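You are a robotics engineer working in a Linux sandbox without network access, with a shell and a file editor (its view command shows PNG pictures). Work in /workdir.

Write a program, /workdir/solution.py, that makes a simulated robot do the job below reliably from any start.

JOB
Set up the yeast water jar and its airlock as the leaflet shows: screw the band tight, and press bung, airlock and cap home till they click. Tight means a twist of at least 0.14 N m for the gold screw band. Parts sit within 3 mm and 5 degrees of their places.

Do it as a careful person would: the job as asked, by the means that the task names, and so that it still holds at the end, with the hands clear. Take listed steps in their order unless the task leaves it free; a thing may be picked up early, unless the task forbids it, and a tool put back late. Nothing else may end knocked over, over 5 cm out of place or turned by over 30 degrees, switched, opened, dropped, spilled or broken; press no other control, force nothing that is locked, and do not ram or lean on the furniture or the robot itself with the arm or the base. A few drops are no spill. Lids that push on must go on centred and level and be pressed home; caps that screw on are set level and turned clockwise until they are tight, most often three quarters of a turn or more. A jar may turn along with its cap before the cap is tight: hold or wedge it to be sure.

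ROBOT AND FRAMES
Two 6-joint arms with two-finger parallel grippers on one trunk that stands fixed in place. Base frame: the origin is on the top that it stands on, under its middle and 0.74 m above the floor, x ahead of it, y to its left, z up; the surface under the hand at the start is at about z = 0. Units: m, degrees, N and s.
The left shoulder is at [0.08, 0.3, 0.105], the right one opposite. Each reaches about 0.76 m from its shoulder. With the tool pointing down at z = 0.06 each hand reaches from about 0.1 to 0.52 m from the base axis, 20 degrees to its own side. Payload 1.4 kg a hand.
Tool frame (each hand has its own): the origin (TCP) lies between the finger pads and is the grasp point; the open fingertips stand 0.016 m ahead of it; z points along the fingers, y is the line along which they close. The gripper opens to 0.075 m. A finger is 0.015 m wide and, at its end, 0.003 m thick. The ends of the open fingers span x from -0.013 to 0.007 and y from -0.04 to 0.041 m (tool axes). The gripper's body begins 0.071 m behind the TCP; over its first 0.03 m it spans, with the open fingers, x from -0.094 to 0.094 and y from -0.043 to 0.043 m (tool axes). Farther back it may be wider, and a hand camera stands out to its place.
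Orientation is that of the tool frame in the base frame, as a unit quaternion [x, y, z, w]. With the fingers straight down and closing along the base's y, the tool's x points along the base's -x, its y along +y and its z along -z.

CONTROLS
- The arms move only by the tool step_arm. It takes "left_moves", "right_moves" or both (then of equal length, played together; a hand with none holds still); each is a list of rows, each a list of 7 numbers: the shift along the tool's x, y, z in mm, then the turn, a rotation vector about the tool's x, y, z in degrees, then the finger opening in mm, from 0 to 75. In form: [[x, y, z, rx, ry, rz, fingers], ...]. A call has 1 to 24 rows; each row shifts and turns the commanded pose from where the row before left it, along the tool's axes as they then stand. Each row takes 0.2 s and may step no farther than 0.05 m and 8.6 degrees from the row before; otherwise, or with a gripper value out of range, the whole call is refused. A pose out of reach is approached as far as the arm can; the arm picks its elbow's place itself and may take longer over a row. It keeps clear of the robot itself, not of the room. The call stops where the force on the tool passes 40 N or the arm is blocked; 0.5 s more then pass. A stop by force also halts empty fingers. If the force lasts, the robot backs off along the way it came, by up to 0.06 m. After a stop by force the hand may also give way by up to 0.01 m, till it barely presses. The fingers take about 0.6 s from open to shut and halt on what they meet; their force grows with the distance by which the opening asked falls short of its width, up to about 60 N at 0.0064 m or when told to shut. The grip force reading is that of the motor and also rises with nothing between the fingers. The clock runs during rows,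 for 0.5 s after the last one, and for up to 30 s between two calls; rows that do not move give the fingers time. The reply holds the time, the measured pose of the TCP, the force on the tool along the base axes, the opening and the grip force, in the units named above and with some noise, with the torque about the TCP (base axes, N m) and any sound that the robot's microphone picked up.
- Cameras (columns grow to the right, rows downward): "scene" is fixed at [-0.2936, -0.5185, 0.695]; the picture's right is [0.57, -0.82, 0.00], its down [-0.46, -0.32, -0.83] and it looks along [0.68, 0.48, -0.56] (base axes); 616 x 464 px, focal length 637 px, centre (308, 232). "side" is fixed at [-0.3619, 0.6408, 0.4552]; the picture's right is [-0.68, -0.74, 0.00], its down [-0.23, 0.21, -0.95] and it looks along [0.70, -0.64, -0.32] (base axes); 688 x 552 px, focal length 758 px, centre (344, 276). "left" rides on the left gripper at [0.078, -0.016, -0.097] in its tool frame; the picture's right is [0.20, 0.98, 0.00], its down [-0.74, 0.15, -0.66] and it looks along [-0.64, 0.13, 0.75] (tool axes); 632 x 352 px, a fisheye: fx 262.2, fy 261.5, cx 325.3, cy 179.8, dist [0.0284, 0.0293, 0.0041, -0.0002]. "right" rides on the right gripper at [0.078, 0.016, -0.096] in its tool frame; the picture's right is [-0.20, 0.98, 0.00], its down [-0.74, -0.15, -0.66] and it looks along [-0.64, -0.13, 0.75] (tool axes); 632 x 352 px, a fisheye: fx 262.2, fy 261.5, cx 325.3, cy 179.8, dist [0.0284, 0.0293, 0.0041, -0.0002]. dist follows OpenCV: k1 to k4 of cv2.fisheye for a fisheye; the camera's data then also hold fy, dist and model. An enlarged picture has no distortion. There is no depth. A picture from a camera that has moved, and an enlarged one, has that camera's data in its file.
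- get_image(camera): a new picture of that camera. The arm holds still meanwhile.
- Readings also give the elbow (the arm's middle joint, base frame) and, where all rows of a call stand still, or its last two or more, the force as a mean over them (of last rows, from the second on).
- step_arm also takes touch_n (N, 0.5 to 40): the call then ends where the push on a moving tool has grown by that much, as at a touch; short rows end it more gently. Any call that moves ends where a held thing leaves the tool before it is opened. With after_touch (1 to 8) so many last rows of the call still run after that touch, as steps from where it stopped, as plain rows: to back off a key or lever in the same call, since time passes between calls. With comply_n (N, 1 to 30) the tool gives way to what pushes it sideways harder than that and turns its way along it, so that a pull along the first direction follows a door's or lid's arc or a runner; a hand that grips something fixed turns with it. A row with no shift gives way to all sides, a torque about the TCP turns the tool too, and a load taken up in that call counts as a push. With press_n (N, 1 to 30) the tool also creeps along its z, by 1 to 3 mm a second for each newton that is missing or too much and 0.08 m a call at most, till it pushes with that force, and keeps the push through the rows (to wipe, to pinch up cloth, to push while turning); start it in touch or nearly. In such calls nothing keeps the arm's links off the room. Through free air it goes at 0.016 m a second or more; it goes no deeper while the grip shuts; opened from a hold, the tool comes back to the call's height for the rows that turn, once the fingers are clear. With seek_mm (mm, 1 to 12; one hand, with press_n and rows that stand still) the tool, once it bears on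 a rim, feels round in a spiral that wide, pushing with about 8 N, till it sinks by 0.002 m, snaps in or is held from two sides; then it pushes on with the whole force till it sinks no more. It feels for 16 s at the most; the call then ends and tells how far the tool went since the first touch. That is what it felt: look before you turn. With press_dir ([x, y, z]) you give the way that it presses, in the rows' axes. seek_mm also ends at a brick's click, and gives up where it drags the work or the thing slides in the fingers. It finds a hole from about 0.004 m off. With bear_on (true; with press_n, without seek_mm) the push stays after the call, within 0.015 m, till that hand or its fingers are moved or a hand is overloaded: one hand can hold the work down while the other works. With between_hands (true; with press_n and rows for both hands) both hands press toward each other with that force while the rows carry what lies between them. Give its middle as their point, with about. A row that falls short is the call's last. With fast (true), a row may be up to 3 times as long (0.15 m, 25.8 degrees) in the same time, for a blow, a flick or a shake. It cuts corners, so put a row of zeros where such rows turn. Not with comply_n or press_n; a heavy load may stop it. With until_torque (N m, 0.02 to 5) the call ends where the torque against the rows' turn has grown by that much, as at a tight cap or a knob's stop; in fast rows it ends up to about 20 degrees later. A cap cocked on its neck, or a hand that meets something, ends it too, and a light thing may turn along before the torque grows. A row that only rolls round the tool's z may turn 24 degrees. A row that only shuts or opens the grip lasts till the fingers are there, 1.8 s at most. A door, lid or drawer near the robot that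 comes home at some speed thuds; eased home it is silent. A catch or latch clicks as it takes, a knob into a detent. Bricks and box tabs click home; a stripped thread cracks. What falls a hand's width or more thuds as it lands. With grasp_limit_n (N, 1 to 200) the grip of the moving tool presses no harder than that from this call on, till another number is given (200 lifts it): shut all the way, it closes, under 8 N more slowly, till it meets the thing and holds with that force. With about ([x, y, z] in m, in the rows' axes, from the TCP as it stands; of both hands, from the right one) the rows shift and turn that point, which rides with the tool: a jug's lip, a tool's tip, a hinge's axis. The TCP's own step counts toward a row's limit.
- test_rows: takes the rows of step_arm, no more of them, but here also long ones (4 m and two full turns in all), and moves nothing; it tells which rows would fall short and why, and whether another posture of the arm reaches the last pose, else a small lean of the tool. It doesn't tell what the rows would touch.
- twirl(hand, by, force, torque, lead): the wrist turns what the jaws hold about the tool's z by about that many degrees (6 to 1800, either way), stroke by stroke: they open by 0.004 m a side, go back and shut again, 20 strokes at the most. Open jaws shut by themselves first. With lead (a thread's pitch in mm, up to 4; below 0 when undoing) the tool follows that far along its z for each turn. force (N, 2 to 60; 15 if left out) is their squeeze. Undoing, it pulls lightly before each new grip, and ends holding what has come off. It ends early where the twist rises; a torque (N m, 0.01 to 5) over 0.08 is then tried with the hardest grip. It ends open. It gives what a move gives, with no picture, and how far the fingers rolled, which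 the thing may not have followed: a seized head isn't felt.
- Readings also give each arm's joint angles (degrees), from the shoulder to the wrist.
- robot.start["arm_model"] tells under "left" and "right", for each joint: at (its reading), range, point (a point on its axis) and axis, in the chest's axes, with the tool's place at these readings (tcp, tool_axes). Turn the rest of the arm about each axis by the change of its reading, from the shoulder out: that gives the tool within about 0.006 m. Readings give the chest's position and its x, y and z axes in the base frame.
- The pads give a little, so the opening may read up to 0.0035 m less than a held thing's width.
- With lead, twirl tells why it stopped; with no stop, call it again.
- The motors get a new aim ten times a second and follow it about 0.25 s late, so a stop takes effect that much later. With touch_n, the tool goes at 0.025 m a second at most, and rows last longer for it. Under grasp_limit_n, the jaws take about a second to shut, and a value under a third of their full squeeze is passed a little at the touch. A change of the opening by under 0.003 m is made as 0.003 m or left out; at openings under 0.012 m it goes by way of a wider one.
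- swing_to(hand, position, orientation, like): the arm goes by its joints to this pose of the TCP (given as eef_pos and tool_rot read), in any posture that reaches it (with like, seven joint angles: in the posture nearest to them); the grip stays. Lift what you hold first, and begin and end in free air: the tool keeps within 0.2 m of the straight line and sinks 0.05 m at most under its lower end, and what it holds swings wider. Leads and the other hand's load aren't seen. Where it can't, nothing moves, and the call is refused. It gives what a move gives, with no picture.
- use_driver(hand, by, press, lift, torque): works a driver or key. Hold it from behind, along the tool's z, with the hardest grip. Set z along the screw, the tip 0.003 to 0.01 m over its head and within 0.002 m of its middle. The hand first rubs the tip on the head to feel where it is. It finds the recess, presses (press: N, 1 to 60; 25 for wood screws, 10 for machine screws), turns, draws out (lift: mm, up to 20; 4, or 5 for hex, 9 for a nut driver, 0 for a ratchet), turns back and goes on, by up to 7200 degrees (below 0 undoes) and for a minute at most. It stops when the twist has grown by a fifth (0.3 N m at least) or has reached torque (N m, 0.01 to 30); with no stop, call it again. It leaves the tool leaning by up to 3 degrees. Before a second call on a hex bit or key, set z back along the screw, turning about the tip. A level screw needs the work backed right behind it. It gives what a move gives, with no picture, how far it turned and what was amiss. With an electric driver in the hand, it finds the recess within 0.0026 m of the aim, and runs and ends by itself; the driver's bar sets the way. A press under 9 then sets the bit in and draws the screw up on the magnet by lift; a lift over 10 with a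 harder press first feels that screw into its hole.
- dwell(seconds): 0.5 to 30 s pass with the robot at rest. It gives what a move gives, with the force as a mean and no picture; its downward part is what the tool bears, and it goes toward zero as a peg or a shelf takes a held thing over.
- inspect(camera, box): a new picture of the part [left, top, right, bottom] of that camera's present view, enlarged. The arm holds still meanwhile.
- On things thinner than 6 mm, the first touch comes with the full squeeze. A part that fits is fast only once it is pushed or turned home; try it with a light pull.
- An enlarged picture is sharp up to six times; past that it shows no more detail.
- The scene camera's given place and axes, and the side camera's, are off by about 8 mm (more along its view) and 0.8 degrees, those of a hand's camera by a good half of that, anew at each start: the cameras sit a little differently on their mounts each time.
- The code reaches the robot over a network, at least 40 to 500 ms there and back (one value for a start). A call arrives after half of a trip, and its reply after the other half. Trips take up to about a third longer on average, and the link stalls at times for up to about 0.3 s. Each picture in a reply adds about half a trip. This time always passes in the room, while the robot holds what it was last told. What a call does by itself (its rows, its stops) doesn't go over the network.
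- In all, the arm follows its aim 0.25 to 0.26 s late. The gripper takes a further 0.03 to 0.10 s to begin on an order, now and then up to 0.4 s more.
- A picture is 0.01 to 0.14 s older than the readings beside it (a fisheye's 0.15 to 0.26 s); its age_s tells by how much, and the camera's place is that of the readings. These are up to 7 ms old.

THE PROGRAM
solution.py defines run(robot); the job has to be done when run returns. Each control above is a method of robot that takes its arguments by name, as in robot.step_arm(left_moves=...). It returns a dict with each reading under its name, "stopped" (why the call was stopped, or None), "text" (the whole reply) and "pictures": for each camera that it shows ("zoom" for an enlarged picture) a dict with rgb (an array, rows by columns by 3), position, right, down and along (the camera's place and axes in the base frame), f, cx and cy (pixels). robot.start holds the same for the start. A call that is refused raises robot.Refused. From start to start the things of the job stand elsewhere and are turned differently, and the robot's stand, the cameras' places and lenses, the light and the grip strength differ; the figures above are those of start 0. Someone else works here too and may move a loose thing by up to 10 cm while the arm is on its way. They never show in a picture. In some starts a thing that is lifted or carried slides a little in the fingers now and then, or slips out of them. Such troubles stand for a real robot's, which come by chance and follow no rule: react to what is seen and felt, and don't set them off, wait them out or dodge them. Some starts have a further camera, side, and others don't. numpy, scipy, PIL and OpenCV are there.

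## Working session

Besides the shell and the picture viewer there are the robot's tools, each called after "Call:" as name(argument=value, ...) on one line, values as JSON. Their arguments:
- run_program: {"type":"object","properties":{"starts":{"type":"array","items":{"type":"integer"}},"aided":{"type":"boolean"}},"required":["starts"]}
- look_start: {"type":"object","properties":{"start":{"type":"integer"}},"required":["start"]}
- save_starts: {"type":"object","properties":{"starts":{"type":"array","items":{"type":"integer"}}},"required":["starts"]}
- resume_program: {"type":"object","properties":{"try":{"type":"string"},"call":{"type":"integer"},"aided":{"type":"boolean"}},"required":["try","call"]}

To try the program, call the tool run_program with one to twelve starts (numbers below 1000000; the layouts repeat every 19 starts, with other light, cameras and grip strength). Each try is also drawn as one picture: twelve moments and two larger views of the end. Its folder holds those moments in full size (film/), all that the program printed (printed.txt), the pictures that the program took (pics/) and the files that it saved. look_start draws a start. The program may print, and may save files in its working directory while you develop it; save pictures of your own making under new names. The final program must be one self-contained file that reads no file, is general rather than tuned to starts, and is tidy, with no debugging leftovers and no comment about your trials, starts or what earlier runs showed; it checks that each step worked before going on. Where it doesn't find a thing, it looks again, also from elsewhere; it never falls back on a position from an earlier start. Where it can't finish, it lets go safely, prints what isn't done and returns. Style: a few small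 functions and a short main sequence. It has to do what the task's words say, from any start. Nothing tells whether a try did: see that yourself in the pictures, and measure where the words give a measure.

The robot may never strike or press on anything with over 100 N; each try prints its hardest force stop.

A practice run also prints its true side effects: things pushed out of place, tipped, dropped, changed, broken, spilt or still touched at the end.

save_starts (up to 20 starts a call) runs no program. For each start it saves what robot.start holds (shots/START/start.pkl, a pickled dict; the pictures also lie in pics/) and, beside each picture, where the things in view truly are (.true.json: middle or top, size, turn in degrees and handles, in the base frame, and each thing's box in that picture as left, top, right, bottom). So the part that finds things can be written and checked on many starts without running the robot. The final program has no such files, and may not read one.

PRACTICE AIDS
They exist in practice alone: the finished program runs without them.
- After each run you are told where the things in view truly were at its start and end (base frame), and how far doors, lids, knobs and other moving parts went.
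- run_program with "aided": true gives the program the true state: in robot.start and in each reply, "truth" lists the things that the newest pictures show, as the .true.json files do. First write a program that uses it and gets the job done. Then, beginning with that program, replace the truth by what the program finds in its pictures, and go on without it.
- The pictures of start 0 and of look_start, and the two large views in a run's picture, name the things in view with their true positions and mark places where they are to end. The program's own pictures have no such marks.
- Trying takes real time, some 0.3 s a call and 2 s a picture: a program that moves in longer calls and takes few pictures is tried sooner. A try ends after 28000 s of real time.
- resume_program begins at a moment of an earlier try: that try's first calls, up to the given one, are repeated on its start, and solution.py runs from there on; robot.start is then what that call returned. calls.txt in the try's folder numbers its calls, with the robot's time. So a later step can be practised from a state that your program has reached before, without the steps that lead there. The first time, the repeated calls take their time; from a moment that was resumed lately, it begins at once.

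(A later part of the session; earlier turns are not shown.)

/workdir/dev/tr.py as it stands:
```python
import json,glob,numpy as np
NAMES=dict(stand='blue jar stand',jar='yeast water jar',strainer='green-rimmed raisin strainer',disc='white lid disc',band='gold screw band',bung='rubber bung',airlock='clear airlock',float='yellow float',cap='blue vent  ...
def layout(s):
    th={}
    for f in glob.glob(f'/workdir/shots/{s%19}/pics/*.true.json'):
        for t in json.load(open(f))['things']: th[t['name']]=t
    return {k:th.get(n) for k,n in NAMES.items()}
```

Call:
run_program(starts=[173,174,176,177,178,179,185,188,171,175,187,189], aided=true)

```text
start 173: the program crashed; ended at 244 s after 119 calls; force stops 0; side effects: none; picture: runs/033_start173/film.png
truly, at the start (base frame, m): blue jar stand middle [0.437, 0.035, 0.032], turned 19.0 degrees; yeast water jar middle [0.467, 0.388, 0.075], turned 8.0 degrees; green-rimmed raisin strainer middle [0.302, 0.061, 0.027], turned -119.0 degrees; white lid disc middle [0.31, 0.33, 0.022], turned -90.0 degrees; yellow float middle [0.247, -0.244, 0.03], turned -159.0 degrees; gold screw band middle [0.505, 0.256, 0.022], turned 34.0 degrees; rubber bung middle [0.285, -0.046, 0.024], turned -170.0 degrees; clear airlock middle [0.502, -0.164, 0.031], turned -75.0 degrees; blue vent cap middle [0.374, -0.171, 0.018], turned 0.0 degrees; airlock rest middle [0.41, -0.095, 0.023], turned -90.0 degrees; airlock board middle [0.37, 0.07, 0.006], turned -90.0 degrees; airlock leaflet middle [0.645, -0.17, 0.133], turned -90.0 degrees; napkin middle [0.548, -0.566, 0.026], its own corners [[0.475, -0.494, 0.001], [0.531, -0.618, 0.001], [0.5, -0.659, 0.01], [0.69, -0.5, 0.003]], 23% lying open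; dark trug handle middle [0.425, 0.69, 0.008], turned -90.0 degrees
truly, at the end (base frame, m): blue jar stand middle [0.437, 0.035, 0.032], turned 19.0 degrees; yeast water jar middle [0.467, 0.387, 0.075], turned 8.0 degrees; green-rimmed raisin strainer middle [0.302, 0.061, 0.027], turned -119.0 degrees; white lid disc middle [0.31, 0.33, 0.022], turned -90.0 degrees; yellow float middle [0.247, -0.244, 0.03], turned -159.0 degrees; gold screw band middle [0.505, 0.256, 0.022], turned 34.0 degrees; rubber bung middle [0.285, -0.046, 0.024], turned -170.0 degrees; clear airlock middle [0.502, -0.164, 0.031], turned -75.0 degrees; blue vent cap middle [0.374, -0.171, 0.018], turned 0.0 degrees; dark trug handle middle [0.425, 0.69, 0.008], turned -90.0 degrees; napkin middle [0.548, -0.566, 0.026], its own corners [[0.475, -0.494, 0.001], [0.531, -0.618, 0.001], [0.5, -0.659, 0.01], [0.69, -0.5, 0.003]], 23% lying open
jar: the jar is not between the fingers
Traceback (most recent call last):
  File "solution.py", line 42, in run
    try: main.run(robot)
         ~~~~~~~~^^^^^^^
  File "/workdir/dev/main.py", line 1572, in run
    if not assemble(cell, step):
           ~~~~~~~~^^^^^^^^^^^^
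  File "solution.py", line 15, in assemble
    return _assemble(cell,step)
  File "/workdir/dev/main.py", line 1551, in assemble
    recover(cell, step)
    ~~~~~~~^^^^^^^^^^^^
  File "/workdir/dev/main.py", line 1542, in recover
    find(cell, step.part, step.troubles // 2)
    ~~~~^^^^^^^^^^^^^^^^^^^^^^^^^^^^^^^^^^^^^
TypeError: find() takes 2 positional arguments but 3 were given

start 174: the program crashed; ended at 1114 s after 817 calls; force stops 0; side effects: none; picture: runs/033_start174/film.png
truly, at the start (base frame, m): blue jar stand middle [0.3, 0.02, 0.032], turned -90.0 degrees; yeast water jar middle [0.419, 0.35, 0.075], turned 46.0 degrees; green-rimmed raisin strainer middle [0.151, 0.224, 0.027], turned 55.0 degrees; white lid disc middle [0.26, 0.28, 0.022], turned -90.0 degrees; yellow float middle [0.158, -0.029, 0.03], turned -53.0 degrees; gold screw band middle [0.424, 0.053, 0.022], turned 73.0 degrees; rubber bung middle [0.155, 0.07, 0.024], turned -165.0 degrees; clear airlock middle [0.451, -0.173, 0.031], turned -15.0 degrees; blue vent cap middle [0.316, -0.306, 0.018], turned 171.0 degrees; airlock rest middle [0.36, -0.145, 0.023], turned -90.0 degrees; airlock leaflet middle [0.595, -0.22, 0.133], turned -90.0 degrees; airlock board middle [0.32, 0.02, 0.006], turned -90.0 degrees; napkin middle [0.498, -0.616, 0.026], its own corners [[0.425, -0.544, 0.001], [0.481, -0.668, 0.001], [0.45, -0.709, 0.01], [0.64, -0.55, 0.003]], 23% lying open; dark trug handle middle [0.375, 0.64, 0.008], turned -90.0 degrees
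truly, at the end (base frame, m): blue jar stand middle [0.3, 0.02, 0.032], turned -90.0 degrees; yeast water jar middle [0.3, 0.02, 0.087], turned -92.0 degrees; white lid disc middle [0.3, 0.021, 0.159], turned -105.0 degrees; yellow float middle [0.301, 0.021, 0.206], turned -27.0 degrees; gold screw band middle [0.3, 0.02, 0.151], turned -169.0 degrees; rubber bung middle [0.3, 0.021, 0.169], turned -146.0 degrees; clear airlock middle [0.3, 0.021, 0.198], turned 116.0 degrees; blue vent cap middle [0.237, -0.267, 0.018], turned 168.0 degrees; dark trug handle middle [0.375, 0.64, 0.008], turned -90.0 degrees; napkin middle [0.498, -0.616, 0.026], its own corners [[0.425, -0.544, 0.001], [0.481, -0.668, 0.001], [0.45, -0.709, 0.01], [0.64, -0.55, 0.003]], 23% lying open; airlock rest middle [0.36, -0.145, 0.023], turned -90.0 degrees; trug middle [0.549, 0.654, 0.065], turned -90.0 degrees
cap: the cap is not where it was
Traceback (most recent call last):
  File "solution.py", line 42, in run
    try: main.run(robot)
         ~~~~~~~~^^^^^^^
  File "/workdir/dev/main.py", line 1572, in run
    if not assemble(cell, step):
           ~~~~~~~~^^^^^^^^^^^^
  File "solution.py", line 15, in assemble
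    return _assemble(cell,step)
  File "/workdir/dev/main.py", line 1551, in assemble
    recover(cell, step)
    ~~~~~~~^^^^^^^^^^^^
  File "/workdir/dev/main.py", line 1542, in recover
    find(cell, step.part, step.troubles // 2)
    ~~~~^^^^^^^^^^^^^^^^^^^^^^^^^^^^^^^^^^^^^
TypeError: find() takes 2 positional arguments but 3 were given

start 176: the program crashed; ended at 818 s after 599 calls; force stops 0; side effects: none; picture: runs/033_start176/film.png
truly, at the start (base frame, m): blue jar stand middle [0.356, 0.041, 0.032], turned 162.0 degrees; yeast water jar middle [0.495, 0.088, 0.075], turned 129.0 degrees; green-rimmed raisin strainer middle [0.218, 0.209, 0.027], turned 36.0 degrees; white lid disc middle [0.31, 0.33, 0.022], turned -90.0 degrees; yellow float middle [0.171, 0.025, 0.012], turned 88.0 degrees; gold screw band middle [0.492, 0.322, 0.022], turned 40.0 degrees; rubber bung middle [0.284, 0.172, 0.024], turned 120.0 degrees; clear airlock middle [0.348, -0.127, 0.031], turned -99.0 degrees; blue vent cap middle [0.425, -0.228, 0.018], turned -95.0 degrees; airlock rest middle [0.41, -0.095, 0.023], turned -90.0 degrees; airlock board middle [0.37, 0.07, 0.006], turned -90.0 degrees; airlock leaflet middle [0.648, -0.171, 0.133], turned -91.0 degrees; napkin middle [0.548, -0.566, 0.026], its own corners [[0.475, -0.494, 0.001], [0.531, -0.618, 0.001], [0.5, -0.659, 0.01], [0.69, -0.5, 0.003]], 23% lying open; dark trug handle middle [0.425, 0.69, 0.008], turned -90.0 degrees
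truly, at the end (base frame, m): blue jar stand middle [0.356, 0.041, 0.032], turned 162.0 degrees; yeast water jar middle [0.356, 0.041, 0.087], turned 160.0 degrees; green-rimmed raisin strainer middle [0.357, 0.04, 0.141], turned 62.0 degrees; white lid disc middle [0.357, 0.04, 0.159], turned -145.0 degrees; yellow float middle [0.171, 0.025, 0.012], turned 88.0 degrees; gold screw band middle [0.356, 0.041, 0.151], turned -179.0 degrees; rubber bung middle [0.357, 0.04, 0.169], turned 111.0 degrees; clear airlock middle [0.294, -0.078, 0.031], turned -35.0 degrees; blue vent cap middle [0.425, -0.228, 0.018], turned -95.0 degrees; dark trug handle middle [0.425, 0.69, 0.008], turned -90.0 degrees; napkin middle [0.548, -0.566, 0.026], its own corners [[0.475, -0.494, 0.001], [0.531, -0.618, 0.001], [0.5, -0.659, 0.01], [0.69, -0.5, 0.003]], 23% lying open
airlock: the right arm stopped: stopped in row 10 (right hand): the held thing left the tool; the commanded pose is now the measured one
Traceback (most recent call last):
  File "solution.py", line 42, in run
    try: main.run(robot)
         ~~~~~~~~^^^^^^^
  File "/workdir/dev/main.py", line 1572, in run
    if not assemble(cell, step):
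           ~~~~~~~~^^^^^^^^^^^^
  File "solution.py", line 15, in assemble
    return _assemble(cell,step)
  File "/workdir/dev/main.py", line 1551, in assemble
    recover(cell, step)
    ~~~~~~~^^^^^^^^^^^^
  File "/workdir/dev/main.py", line 1542, in recover
    find(cell, step.part, step.troubles // 2)
    ~~~~^^^^^^^^^^^^^^^^^^^^^^^^^^^^^^^^^^^^^
TypeError: find() takes 2 positional arguments but 3 were given

start 177: the program crashed; ended at 1272 s after 800 calls; force stops 0; side effects: none; picture: runs/033_start177/film.png
truly, at the start (base frame, m): blue jar stand middle [0.418, 0.078, 0.032], turned -121.0 degrees; yeast water jar middle [0.486, 0.241, 0.075], turned 24.0 degrees; green-rimmed raisin strainer middle [0.234, 0.172, 0.027], turned -134.0 degrees; white lid disc middle [0.31, 0.33, 0.022], turned -90.0 degrees; yellow float middle [0.225, -0.039, 0.03], turned 163.0 degrees; gold screw band middle [0.445, 0.389, 0.022], turned 49.0 degrees; rubber bung middle [0.277, 0.0, 0.024], turned -100.0 degrees; clear airlock middle [0.411, -0.196, 0.031], turned -15.0 degrees; blue vent cap middle [0.464, -0.254, 0.018], turned 175.0 degrees; airlock rest middle [0.41, -0.095, 0.023], turned -90.0 degrees; airlock board middle [0.37, 0.07, 0.006], turned -90.0 degrees; airlock leaflet middle [0.648, -0.19, 0.133], turned -90.0 degrees; napkin middle [0.548, -0.566, 0.026], its own corners [[0.475, -0.494, 0.001], [0.531, -0.618, 0.001], [0.5, -0.659, 0.01], [0.69, -0.5, 0.003]], 23% lying open; dark trug handle middle [0.425, 0.69, 0.008], turned -90.0 degrees; trug middle [0.602, 0.675, 0.065], turned -88.0 degrees
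truly, at the end (base frame, m): blue jar stand middle [0.418, 0.078, 0.032], turned -121.0 degrees; yeast water jar middle [0.418, 0.078, 0.087], turned -33.0 degrees; green-rimmed raisin strainer middle [0.419, 0.077, 0.141], turned -161.0 degrees; white lid disc middle [0.419, 0.076, 0.159], turned -155.0 degrees; yellow float middle [0.419, 0.076, 0.206], turned -168.0 degrees; gold screw band middle [0.418, 0.078, 0.151], turned 158.0 degrees; rubber bung middle [0.419, 0.076, 0.169], turned -72.0 degrees; clear airlock middle [0.419, 0.076, 0.198], turned 93.0 degrees; blue vent cap middle [0.464, -0.254, 0.018], turned 175.0 degrees; dark trug handle middle [0.425, 0.69, 0.008], turned -90.0 degrees; napkin middle [0.548, -0.566, 0.026], its own corners [[0.475, -0.494, 0.001], [0.531, -0.618, 0.001], [0.5, -0.659, 0.01], [0.69, -0.5, 0.003]], 23% lying open
cap: no hand can take the cap as it lies
Traceback (most recent call last):
  File "solution.py", line 42, in run
    try: main.run(robot)
         ~~~~~~~~^^^^^^^
  File "/workdir/dev/main.py", line 1572, in run
    if not assemble(cell, step):
           ~~~~~~~~^^^^^^^^^^^^
  File "solution.py", line 15, in assemble
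    return _assemble(cell,step)
  File "/workdir/dev/main.py", line 1551, in assemble
    recover(cell, step)
    ~~~~~~~^^^^^^^^^^^^
  File "/workdir/dev/main.py", line 1542, in recover
    find(cell, step.part, step.troubles // 2)
    ~~~~^^^^^^^^^^^^^^^^^^^^^^^^^^^^^^^^^^^^^
TypeError: find() takes 2 positional arguments but 3 were given

start 178: the program crashed; ended at 852 s after 630 calls; force stops 0; side effects: none; picture: runs/033_start178/film.png
truly, at the start (base frame, m): blue jar stand middle [0.364, 0.012, 0.032], turned -177.0 degrees; yeast water jar middle [0.502, 0.127, 0.075], turned -21.0 degrees; green-rimmed raisin strainer middle [0.252, 0.116, 0.027], turned 25.0 degrees; white lid disc middle [0.31, 0.23, 0.022], turned -90.0 degrees; yellow float middle [0.273, -0.288, 0.03], turned -22.0 degrees; gold screw band middle [0.388, 0.269, 0.022], turned 37.0 degrees; rubber bung middle [0.218, -0.321, 0.024], turned 129.0 degrees; clear airlock middle [0.504, -0.125, 0.031], turned 103.0 degrees; blue vent cap middle [0.458, -0.275, 0.018], turned 28.0 degrees; airlock rest middle [0.41, -0.195, 0.023], turned -90.0 degrees; airlock leaflet middle [0.646, -0.256, 0.133], turned -90.0 degrees; airlock board middle [0.37, -0.03, 0.006], turned -90.0 degrees; dark trug handle middle [0.425, 0.59, 0.008], turned -90.0 degrees; trug middle [0.592, 0.57, 0.065], turned -89.0 degrees; napkin middle [0.548, -0.666, 0.026], its own corners [[0.475, -0.594, 0.001], [0.531, -0.718, 0.001], [0.5, -0.759, 0.01], [0.69, -0.6, 0.003]], 23% lying open
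truly, at the end (base frame, m): blue jar stand middle [0.364, 0.012, 0.032], turned -177.0 degrees; yeast water jar middle [0.364, 0.012, 0.087], turned -89.0 degrees; green-rimmed raisin strainer middle [0.365, 0.012, 0.141], turned 20.0 degrees; white lid disc middle [0.366, 0.012, 0.159], turned -138.0 degrees; yellow float middle [0.273, -0.288, 0.03], turned -22.0 degrees; gold screw band middle [0.364, 0.012, 0.151], turned 149.0 degrees; rubber bung middle [0.366, 0.012, 0.169], turned 146.0 degrees; clear airlock middle [0.504, -0.125, 0.031], turned 103.0 degrees; blue vent cap middle [0.458, -0.275, 0.018], turned 28.0 degrees; dark trug handle middle [0.425, 0.59, 0.008], turned -90.0 degrees; airlock rest middle [0.41, -0.195, 0.023], turned -90.0 degrees; trug middle [0.592, 0.57, 0.065], turned -89.0 degrees; napkin middle [0.548, -0.666, 0.026], its own corners [[0.475, -0.594, 0.001], [0.531, -0.718, 0.001], [0.5, -0.759, 0.01], [0.69, -0.6, 0.003]], 23% lying open
airlock: the airlock is not between the fingers
Traceback (most recent call last):
  File "solution.py", line 42, in run
    try: main.run(robot)
         ~~~~~~~~^^^^^^^
  File "/workdir/dev/main.py", line 1572, in run
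    if not assemble(cell, step):
           ~~~~~~~~^^^^^^^^^^^^
  File "solution.py", line 15, in assemble
    return _assemble(cell,step)
  File "/workdir/dev/main.py", line 1551, in assemble
    recover(cell, step)
    ~~~~~~~^^^^^^^^^^^^
  File "/workdir/dev/main.py", line 1542, in recover
    find(cell, step.part, step.troubles // 2)
    ~~~~^^^^^^^^^^^^^^^^^^^^^^^^^^^^^^^^^^^^^
TypeError: find() takes 2 positional arguments but 3 were given

start 179: the program ran to its end; ended at 1505 s after 892 calls; force stops 0; side effects: none; picture: runs/033_start179/film.png
truly, at the start (base frame, m): blue jar stand middle [0.382, 0.215, 0.032], turned 94.0 degrees; yeast water jar middle [0.435, 0.346, 0.075], turned 74.0 degrees; green-rimmed raisin strainer middle [0.221, 0.157, 0.027], turned 12.0 degrees; white lid disc middle [0.328, 0.373, 0.022], turned 59.0 degrees; yellow float middle [0.228, -0.067, 0.03], turned -45.0 degrees; gold screw band middle [0.424, 0.477, 0.022], turned 82.0 degrees; rubber bung middle [0.291, -0.016, 0.024], turned 165.0 degrees; clear airlock middle [0.463, 0.103, 0.031], turned 82.0 degrees; blue vent cap middle [0.439, -0.147, 0.018], turned 148.0 degrees; airlock board middle [0.37, 0.17, 0.006], turned -90.0 degrees; airlock rest middle [0.41, 0.005, 0.023], turned -90.0 degrees; napkin middle [0.548, -0.466, 0.026], its own corners [[0.475, -0.394, 0.001], [0.531, -0.518, 0.001], [0.5, -0.559, 0.01], [0.69, -0.4, 0.003]], 23% lying open; airlock leaflet middle [0.645, -0.07, 0.133], turned -90.0 degrees; windmill board middle [0.345, 0.17, -0.275], turned -90.0 degrees; little flour sack middle [0.22, 0.236, -0.247], turned -90.0 degrees; medium tower storey middle [0.25, -0.195, -0.248], turned -90.0 degrees
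truly, at the end (base frame, m): blue jar stand middle [0.383, 0.215, 0.032], turned 94.0 degrees; yeast water jar middle [0.383, 0.215, 0.087], turned 92.0 degrees; green-rimmed raisin strainer middle [0.383, 0.215, 0.141], turned 5.0 degrees; white lid disc middle [0.383, 0.215, 0.159], turned 22.0 degrees; yellow float middle [0.383, 0.215, 0.206], turned 10.0 degrees; gold screw band middle [0.383, 0.215, 0.151], turned -136.0 degrees; rubber bung middle [0.383, 0.215, 0.168], turned -160.0 degrees; clear airlock middle [0.383, 0.215, 0.198], turned -171.0 degrees; blue vent cap middle [0.383, 0.215, 0.232], turned 167.0 degrees; napkin middle [0.548, -0.466, 0.026], its own corners [[0.475, -0.394, 0.001], [0.531, -0.518, 0.001], [0.5, -0.559, 0.01], [0.69, -0.4, 0.003]], 23% lying open; airlock board middle [0.37, 0.17, 0.006], turned -90.0 degrees; dark trug handle middle [0.425, 0.79, 0.008], turned -90.0 degrees
Done.

start 185: the program ran to its end; ended at 1237 s after 930 calls; force stops 0; side effects: none; picture: runs/033_start185/film.png
truly, at the start (base frame, m): blue jar stand middle [0.377, -0.063, 0.032], turned -93.0 degrees; yeast water jar middle [0.446, 0.082, 0.075], turned -84.0 degrees; green-rimmed raisin strainer middle [0.209, 0.165, 0.027], turned 70.0 degrees; white lid disc middle [0.31, 0.23, 0.022], turned -90.0 degrees; yellow float middle [0.261, -0.31, 0.03], turned 102.0 degrees; gold screw band middle [0.389, 0.311, 0.022], turned 77.0 degrees; rubber bung middle [0.26, -0.142, 0.024], turned -141.0 degrees; clear airlock middle [0.447, -0.256, 0.031], turned -173.0 degrees; blue vent cap middle [0.447, -0.31, 0.018], turned -11.0 degrees; airlock rest middle [0.41, -0.195, 0.023], turned -90.0 degrees; airlock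 leaflet middle [0.645, -0.27, 0.133], turned -90.0 degrees; airlock board middle [0.37, -0.03, 0.006], turned -90.0 degrees; dark trug handle middle [0.425, 0.59, 0.008], turned -90.0 degrees; trug middle [0.61, 0.563, 0.065], turned -88.0 degrees; napkin middle [0.548, -0.666, 0.026], its own corners [[0.475, -0.594, 0.001], [0.531, -0.718, 0.001], [0.5, -0.759, 0.01], [0.69, -0.6, 0.003]], 23% lying open; small tower storey middle [0.22, -0.302, -0.248], turned -90.0 degrees
truly, at the end (base frame, m): blue jar stand middle [0.377, -0.063, 0.032], turned -93.0 degrees; yeast water jar middle [0.377, -0.063, 0.087], turned 175.0 degrees; green-rimmed raisin strainer middle [0.377, -0.063, 0.141], turned 31.0 degrees; white lid disc middle [0.377, -0.063, 0.159], turned -130.0 degrees; yellow float middle [0.377, -0.063, 0.206], turned 127.0 degrees; gold screw band middle [0.377, -0.063, 0.151], turned 167.0 degrees; rubber bung middle [0.377, -0.063, 0.168], turned -149.0 degrees; clear airlock middle [0.377, -0.063, 0.198], turned -99.0 degrees; blue vent cap middle [0.377, -0.063, 0.232], turned 27.0 degrees; dark trug handle middle [0.425, 0.59, 0.008], turned -90.0 degrees; airlock rest middle [0.41, -0.195, 0.023], turned -90.0 degrees; napkin middle [0.548, -0.666, 0.026], its own corners [[0.475, -0.594, 0.001], [0.531, -0.718, 0.001], [0.5, -0.759, 0.01], [0.69, -0.6, 0.003]], 23% lying open
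Done.

start 188: the program ran to its end; ended at 1256 s after 849 calls; force stops 0; side effects: none; picture: runs/033_start188/film.png
truly, at the start (base frame, m): blue jar stand middle [0.35, 0.17, 0.032], turned -90.0 degrees; yeast water jar middle [0.471, 0.47, 0.075], turned -135.0 degrees; green-rimmed raisin strainer middle [0.232, 0.233, 0.027], turned 58.0 degrees; white lid disc middle [0.327, 0.375, 0.022], turned 175.0 degrees; yellow float middle [0.224, -0.085, 0.03], turned 116.0 degrees; gold screw band middle [0.477, 0.191, 0.022], turned -81.0 degrees; rubber bung middle [0.25, -0.005, 0.024], turned 163.0 degrees; clear airlock middle [0.377, 0.069, 0.041], turned 10.0 degrees; blue vent cap middle [0.469, -0.139, 0.018], turned -135.0 degrees; airlock board middle [0.37, 0.17, 0.006], turned -90.0 degrees; napkin middle [0.548, -0.466, 0.026], its own corners [[0.475, -0.394, 0.001], [0.531, -0.518, 0.001], [0.5, -0.559, 0.01], [0.69, -0.4, 0.003]], 23% lying open; airlock rest middle [0.41, 0.005, 0.023], turned -90.0 degrees; airlock leaflet middle [0.645, -0.07, 0.133], turned -90.0 degrees
truly, at the end (base frame, m): blue jar stand middle [0.35, 0.17, 0.032], turned -90.0 degrees; yeast water jar middle [0.35, 0.17, 0.087], turned 178.0 degrees; green-rimmed raisin strainer middle [0.351, 0.17, 0.141], turned 82.0 degrees; white lid disc middle [0.352, 0.17, 0.159], turned 133.0 degrees; yellow float middle [0.353, 0.169, 0.206], turned 167.0 degrees; gold screw band middle [0.35, 0.17, 0.151], turned 122.0 degrees; rubber bung middle [0.352, 0.17, 0.168], turned -161.0 degrees; clear airlock middle [0.352, 0.17, 0.198], turned -60.0 degrees; blue vent cap middle [0.352, 0.17, 0.232], turned -129.0 degrees; napkin middle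 [0.548, -0.466, 0.026], its own corners [[0.475, -0.394, 0.001], [0.531, -0.518, 0.001], [0.5, -0.559, 0.01], [0.69, -0.4, 0.003]], 23% lying open; airlock board middle [0.37, 0.17, 0.006], turned -90.0 degrees; dark trug handle middle [0.425, 0.79, 0.008], turned -90.0 degrees
Done.

start 171: the program ran to its end; ended at 1431 s after 840 calls; force stops 0; side effects: none; picture: runs/033_start171/film.png
truly, at the start (base frame, m): blue jar stand middle [0.335, 0.037, 0.032], turned 177.0 degrees; yeast water jar middle [0.444, 0.188, 0.075], turned 178.0 degrees; green-rimmed raisin strainer middle [0.225, 0.233, 0.027], turned -21.0 degrees; white lid disc middle [0.31, 0.33, 0.022], turned -90.0 degrees; yellow float middle [0.25, -0.186, 0.03], turned -43.0 degrees; gold screw band middle [0.385, 0.278, 0.022], turned -8.0 degrees; rubber bung middle [0.212, 0.076, 0.024], turned -100.0 degrees; clear airlock middle [0.344, -0.156, 0.031], turned 12.0 degrees; blue vent cap middle [0.344, -0.229, 0.018], turned -39.0 degrees; airlock rest middle [0.41, -0.095, 0.023], turned -90.0 degrees; airlock board middle [0.37, 0.07, 0.006], turned -90.0 degrees; airlock leaflet middle [0.645, -0.17, 0.133], turned -90.0 degrees; napkin middle [0.548, -0.566, 0.026], its own corners [[0.475, -0.494, 0.001], [0.531, -0.618, 0.001], [0.5, -0.659, 0.01], [0.69, -0.5, 0.003]], 23% lying open; slotted drying block middle [0.295, 0.36, -0.262], turned -90.0 degrees; dark trug handle middle [0.425, 0.69, 0.008], turned -90.0 degrees; small tower storey middle [0.22, -0.202, -0.248], turned -90.0 degrees
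truly, at the end (base frame, m): blue jar stand middle [0.335, 0.037, 0.032], turned 176.0 degrees; yeast water jar middle [0.335, 0.037, 0.087], turned 175.0 degrees; green-rimmed raisin strainer middle [0.335, 0.036, 0.141], turned -90.0 degrees; white lid disc middle [0.335, 0.036, 0.159], turned -146.0 degrees; yellow float middle [0.336, 0.035, 0.206], turned -21.0 degrees; gold screw band middle [0.335, 0.037, 0.151], turned 152.0 degrees; rubber bung middle [0.335, 0.036, 0.168], turned -90.0 degrees; clear airlock middle [0.335, 0.036, 0.198], turned 146.0 degrees; blue vent cap middle [0.335, 0.036, 0.232], turned -22.0 degrees; dark trug handle middle [0.425, 0.69, 0.008], turned -90.0 degrees; napkin middle [0.548, -0.566, 0.026], its own corners [[0.475, -0.494, 0.001], [0.531, -0.618, 0.001], [0.5, -0.659, 0.01], [0.69, -0.5, 0.003]], 23% lying open
Done.

start 175: the program crashed; ended at 316 s after 183 calls; force stops 0; side effects: none; picture: runs/033_start175/film.png
truly, at the start (base frame, m): blue jar stand middle [0.329, 0.002, 0.032], turned -70.0 degrees; yeast water jar middle [0.324, 0.197, 0.075], turned -163.0 degrees; green-rimmed raisin strainer middle [0.163, 0.202, 0.027], turned 13.0 degrees; white lid disc middle [0.26, 0.28, 0.022], turned -90.0 degrees; yellow float middle [0.229, -0.289, 0.03], turned -175.0 degrees; gold screw band middle [0.382, 0.336, 0.022], turned -14.0 degrees; rubber bung middle [0.223, -0.211, 0.024], turned 143.0 degrees; clear airlock middle [0.411, -0.268, 0.031], turned 69.0 degrees; blue vent cap middle [0.336, -0.283, 0.018], turned 19.0 degrees; airlock rest middle [0.36, -0.145, 0.023], turned -90.0 degrees; airlock leaflet middle [0.595, -0.22, 0.133], turned -90.0 degrees;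 airlock board middle [0.32, 0.02, 0.006], turned -90.0 degrees; napkin middle [0.498, -0.616, 0.026], its own corners [[0.425, -0.544, 0.001], [0.481, -0.668, 0.001], [0.45, -0.709, 0.01], [0.64, -0.55, 0.003]], 23% lying open; dark trug handle middle [0.375, 0.64, 0.008], turned -90.0 degrees
truly, at the end (base frame, m): blue jar stand middle [0.329, 0.002, 0.032], turned -70.0 degrees; yeast water jar middle [0.33, 0.002, 0.087], turned 110.0 degrees; green-rimmed raisin strainer middle [0.163, 0.202, 0.027], turned 13.0 degrees; white lid disc middle [0.26, 0.28, 0.022], turned -90.0 degrees; yellow float middle [0.229, -0.289, 0.03], turned -175.0 degrees; gold screw band middle [0.382, 0.336, 0.022], turned -14.0 degrees; rubber bung middle [0.223, -0.211, 0.024], turned 143.0 degrees; clear airlock middle [0.411, -0.268, 0.031], turned 69.0 degrees; blue vent cap middle [0.336, -0.283, 0.018], turned 19.0 degrees; dark trug handle middle [0.375, 0.64, 0.008], turned -90.0 degrees; napkin middle [0.498, -0.616, 0.026], its own corners [[0.425, -0.544, 0.001], [0.481, -0.668, 0.001], [0.45, -0.709, 0.01], [0.64, -0.55, 0.003]], 23% lying open; airlock rest middle [0.36, -0.145, 0.023], turned -90.0 degrees; trug middle [0.547, 0.63, 0.065], turned -93.0 degrees
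strainer: the right arm stopped: out of reach
Traceback (most recent call last):
  File "solution.py", line 42, in run
    try: main.run(robot)
         ~~~~~~~~^^^^^^^
  File "/workdir/dev/main.py", line 1572, in run
    if not assemble(cell, step):
           ~~~~~~~~^^^^^^^^^^^^
  File "solution.py", line 15, in assemble
    return _assemble(cell,step)
  File "/workdir/dev/main.py", line 1551, in assemble
    recover(cell, step)
    ~~~~~~~^^^^^^^^^^^^
  File "/workdir/dev/main.py", line 1542, in recover
    find(cell, step.part, step.troubles // 2)
    ~~~~^^^^^^^^^^^^^^^^^^^^^^^^^^^^^^^^^^^^^
TypeError: find() takes 2 positional arguments but 3 were given

start 187: the program ran to its end; ended at 1215 s after 833 calls; force stops 0; side effects: none; picture: runs/033_start187/film.png
truly, at the start (base frame, m): blue jar stand middle [0.46, 0.067, 0.032], turned -89.0 degrees; yeast water jar middle [0.401, 0.254, 0.075], turned 83.0 degrees; green-rimmed raisin strainer middle [0.28, 0.144, 0.027], turned -64.0 degrees; white lid disc middle [0.31, 0.33, 0.022], turned -90.0 degrees; yellow float middle [0.176, -0.015, 0.012], turned -90.0 degrees; gold screw band middle [0.365, 0.434, 0.022], turned 171.0 degrees; rubber bung middle [0.216, 0.167, 0.024], turned -58.0 degrees; clear airlock middle [0.411, -0.28, 0.031], turned -83.0 degrees; blue vent cap middle [0.366, -0.189, 0.018], turned -13.0 degrees; airlock rest middle [0.41, -0.095, 0.023], turned -90.0 degrees; airlock board middle [0.37, 0.07, 0.006], turned -90.0 degrees; airlock leaflet middle [0.645, -0.17, 0.133], turned -90.0 degrees; napkin middle [0.548, -0.566, 0.026], its own corners [[0.475, -0.494, 0.001], [0.531, -0.618, 0.001], [0.5, -0.659, 0.01], [0.69, -0.5, 0.003]],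 23% lying open; dark trug handle middle [0.425, 0.69, 0.008], turned -90.0 degrees
truly, at the end (base frame, m): blue jar stand middle [0.46, 0.067, 0.032], turned -89.0 degrees; yeast water jar middle [0.46, 0.067, 0.087], turned 90.0 degrees; green-rimmed raisin strainer middle [0.461, 0.067, 0.141], turned -66.0 degrees; white lid disc middle [0.462, 0.067, 0.159], turned -116.0 degrees; yellow float middle [0.461, 0.067, 0.206], turned 22.0 degrees; gold screw band middle [0.46, 0.067, 0.151], turned -20.0 degrees; rubber bung middle [0.462, 0.067, 0.168], turned -14.0 degrees; clear airlock middle [0.462, 0.067, 0.198], turned -163.0 degrees; blue vent cap middle [0.462, 0.067, 0.232], turned 28.0 degrees; dark trug handle middle [0.425, 0.69, 0.008], turned -90.0 degrees; napkin middle [0.548, -0.566, 0.026], its own corners [[0.475, -0.494, 0.001], [0.531, -0.618, 0.001], [0.5, -0.659, 0.01], [0.69, -0.5, 0.003]], 23% lying open
Done.

start 189: the program crashed; ended at 939 s after 582 calls; force stops 0; side effects: none; picture: runs/033_start189/film.png
truly, at the start (base frame, m): blue jar stand middle [0.284, 0.014, 0.032], turned -135.0 degrees; yeast water jar middle [0.433, 0.05, 0.075], turned -109.0 degrees; green-rimmed raisin strainer middle [0.162, 0.205, 0.027], turned 35.0 degrees; white lid disc middle [0.26, 0.28, 0.022], turned -90.0 degrees; yellow float middle [0.129, 0.014, 0.012], turned 95.0 degrees; gold screw band middle [0.383, 0.282, 0.022], turned -90.0 degrees; rubber bung middle [0.221, -0.114, 0.024], turned 2.0 degrees; clear airlock middle [0.435, -0.28, 0.031], turned -117.0 degrees; blue vent cap middle [0.301, -0.244, 0.018], turned -23.0 degrees; airlock rest middle [0.36, -0.145, 0.023], turned -90.0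 degrees; airlock leaflet middle [0.595, -0.22, 0.133], turned -90.0 degrees; airlock board middle [0.32, 0.02, 0.006], turned -90.0 degrees; napkin middle [0.498, -0.616, 0.026], its own corners [[0.425, -0.544, 0.001], [0.481, -0.668, 0.001], [0.45, -0.709, 0.01], [0.64, -0.55, 0.003]], 23% lying open; dark trug handle middle [0.375, 0.64, 0.008], turned -90.0 degrees; trug middle [0.542, 0.63, 0.065], turned -89.0 degrees
truly, at the end (base frame, m): blue jar stand middle [0.284, 0.014, 0.032], turned -135.0 degrees; yeast water jar middle [0.284, 0.014, 0.087], turned -137.0 degrees; green-rimmed raisin strainer middle [0.285, 0.013, 0.141], turned 78.0 degrees; white lid disc middle [0.285, 0.013, 0.159], turned -106.0 degrees; yellow float middle [0.129, 0.014, 0.012], turned 95.0 degrees; gold screw band middle [0.284, 0.014, 0.151], turned 51.0 degrees; rubber bung middle [0.285, 0.013, 0.169], turned 5.0 degrees; clear airlock middle [0.462, -0.295, 0.031], turned -26.0 degrees; blue vent cap middle [0.301, -0.244, 0.018], turned -23.0 degrees; dark trug handle middle [0.375, 0.64, 0.008], turned -90.0 degrees; napkin middle [0.498, -0.616, 0.026], its own corners [[0.425, -0.544, 0.001], [0.481, -0.668, 0.001], [0.45, -0.709, 0.01], [0.64, -0.55, 0.003]], 23% lying open; trug middle [0.542, 0.63, 0.065], turned -89.0 degrees; airlock rest middle [0.36, -0.145, 0.023], turned -90.0 degrees
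airlock: the right arm stopped: stopped in row 1 (right hand): the held thing left the tool; the commanded pose is now the measured one
Traceback (most recent call last):
  File "solution.py", line 42, in run
    try: main.run(robot)
         ~~~~~~~~^^^^^^^
  File "/workdir/dev/main.py", line 1572, in run
    if not assemble(cell, step):
           ~~~~~~~~^^^^^^^^^^^^
  File "solution.py", line 15, in assemble
    return _assemble(cell,step)
  File "/workdir/dev/main.py", line 1551, in assemble
    recover(cell, step)
    ~~~~~~~^^^^^^^^^^^^
  File "/workdir/dev/main.py", line 1542, in recover
    find(cell, step.part, step.troubles // 2)
    ~~~~^^^^^^^^^^^^^^^^^^^^^^^^^^^^^^^^^^^^^
TypeError: find() takes 2 positional arguments but 3 were given
```

```bash
cd /workdir; cat dev/wrapper.py; wc -l src/*; cat build.sh
```

```text
import sys;sys.path.insert(0,'/workdir/dev')
import importlib,time,shutil,os,traceback
import main
from main import *
from rec import *
import rec
LOG=open('log.txt','w')
def note(*a):
    print(*[np.round(x, 2) if isinstance(x, (float, np.ndarray)) else x for x in a],file=LOG,flush=True)
    if a[0]=='TROUBLE': print(''.join(traceback.format_tb(a[2].__traceback__)[-4:]),file=LOG,flush=True)
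main.note=rec.print=note
_assemble=main.assemble
def assemble(cell,step):
    checkpoint(cell,step.part.name)
    return _assemble(cell,step)
main.assemble=assemble
import tr
def truly(cell,things):
    T=getattr(cell.arms[0].robot,'truth',{})
    for th in things:
        t=T.get(tr.NAMES[th.name])
        if t and 'centre' in t and th.pose is not None: note('   truth',th.name,np.array(t['centre'])/MM,t.get('tilt'),'believed',th.centre()/MM,np.arccos(min(1,th.pose[2,2]))/DEG)
_check=main.check
def check(cell,arm,step):
    try: return _check(cell,arm,step)
    finally: truly(cell,[*cell.stack[-2:],step.part])
main.check=check
_find=main.find
def find(cell,thing):
    _find(cell,thing);truly(cell,[thing])
main.find=find
def run(robot):
    robot=Counting(robot);t=time.process_time();shutil.copy('/workdir/dev/main.py','main_used.py')
    if robot.start['time_s']>1:
        cell,k=restore(robot)
        main.Cell=lambda r:cell;main.rise=main.survey=lambda c:0
        _ms=main.make_steps;main.make_steps=lambda c:_ms(c)[len(c.stack)-1:]
    else:
        _survey=main.survey
        def survey(cell): _survey(cell);dump(robot,cell)
        main.survey=survey
    try: main.run(robot)
    finally: dump_sent();note('cpu',round(time.process_time()-t),'t',robot.last['time_s'])
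   86 src/a_geom.py
  257 src/b_arm.py
  224 src/c_see.py
  188 src/d_cell.py
  274 src/e_find.py
  246 src/f_pick.py
  197 src/g_place.py
  110 src/h_main.py
 1582 total
#!/bin/bash
cd /workdir/src; cat [a-z]_*.py > /workdir/dev/main.py
```

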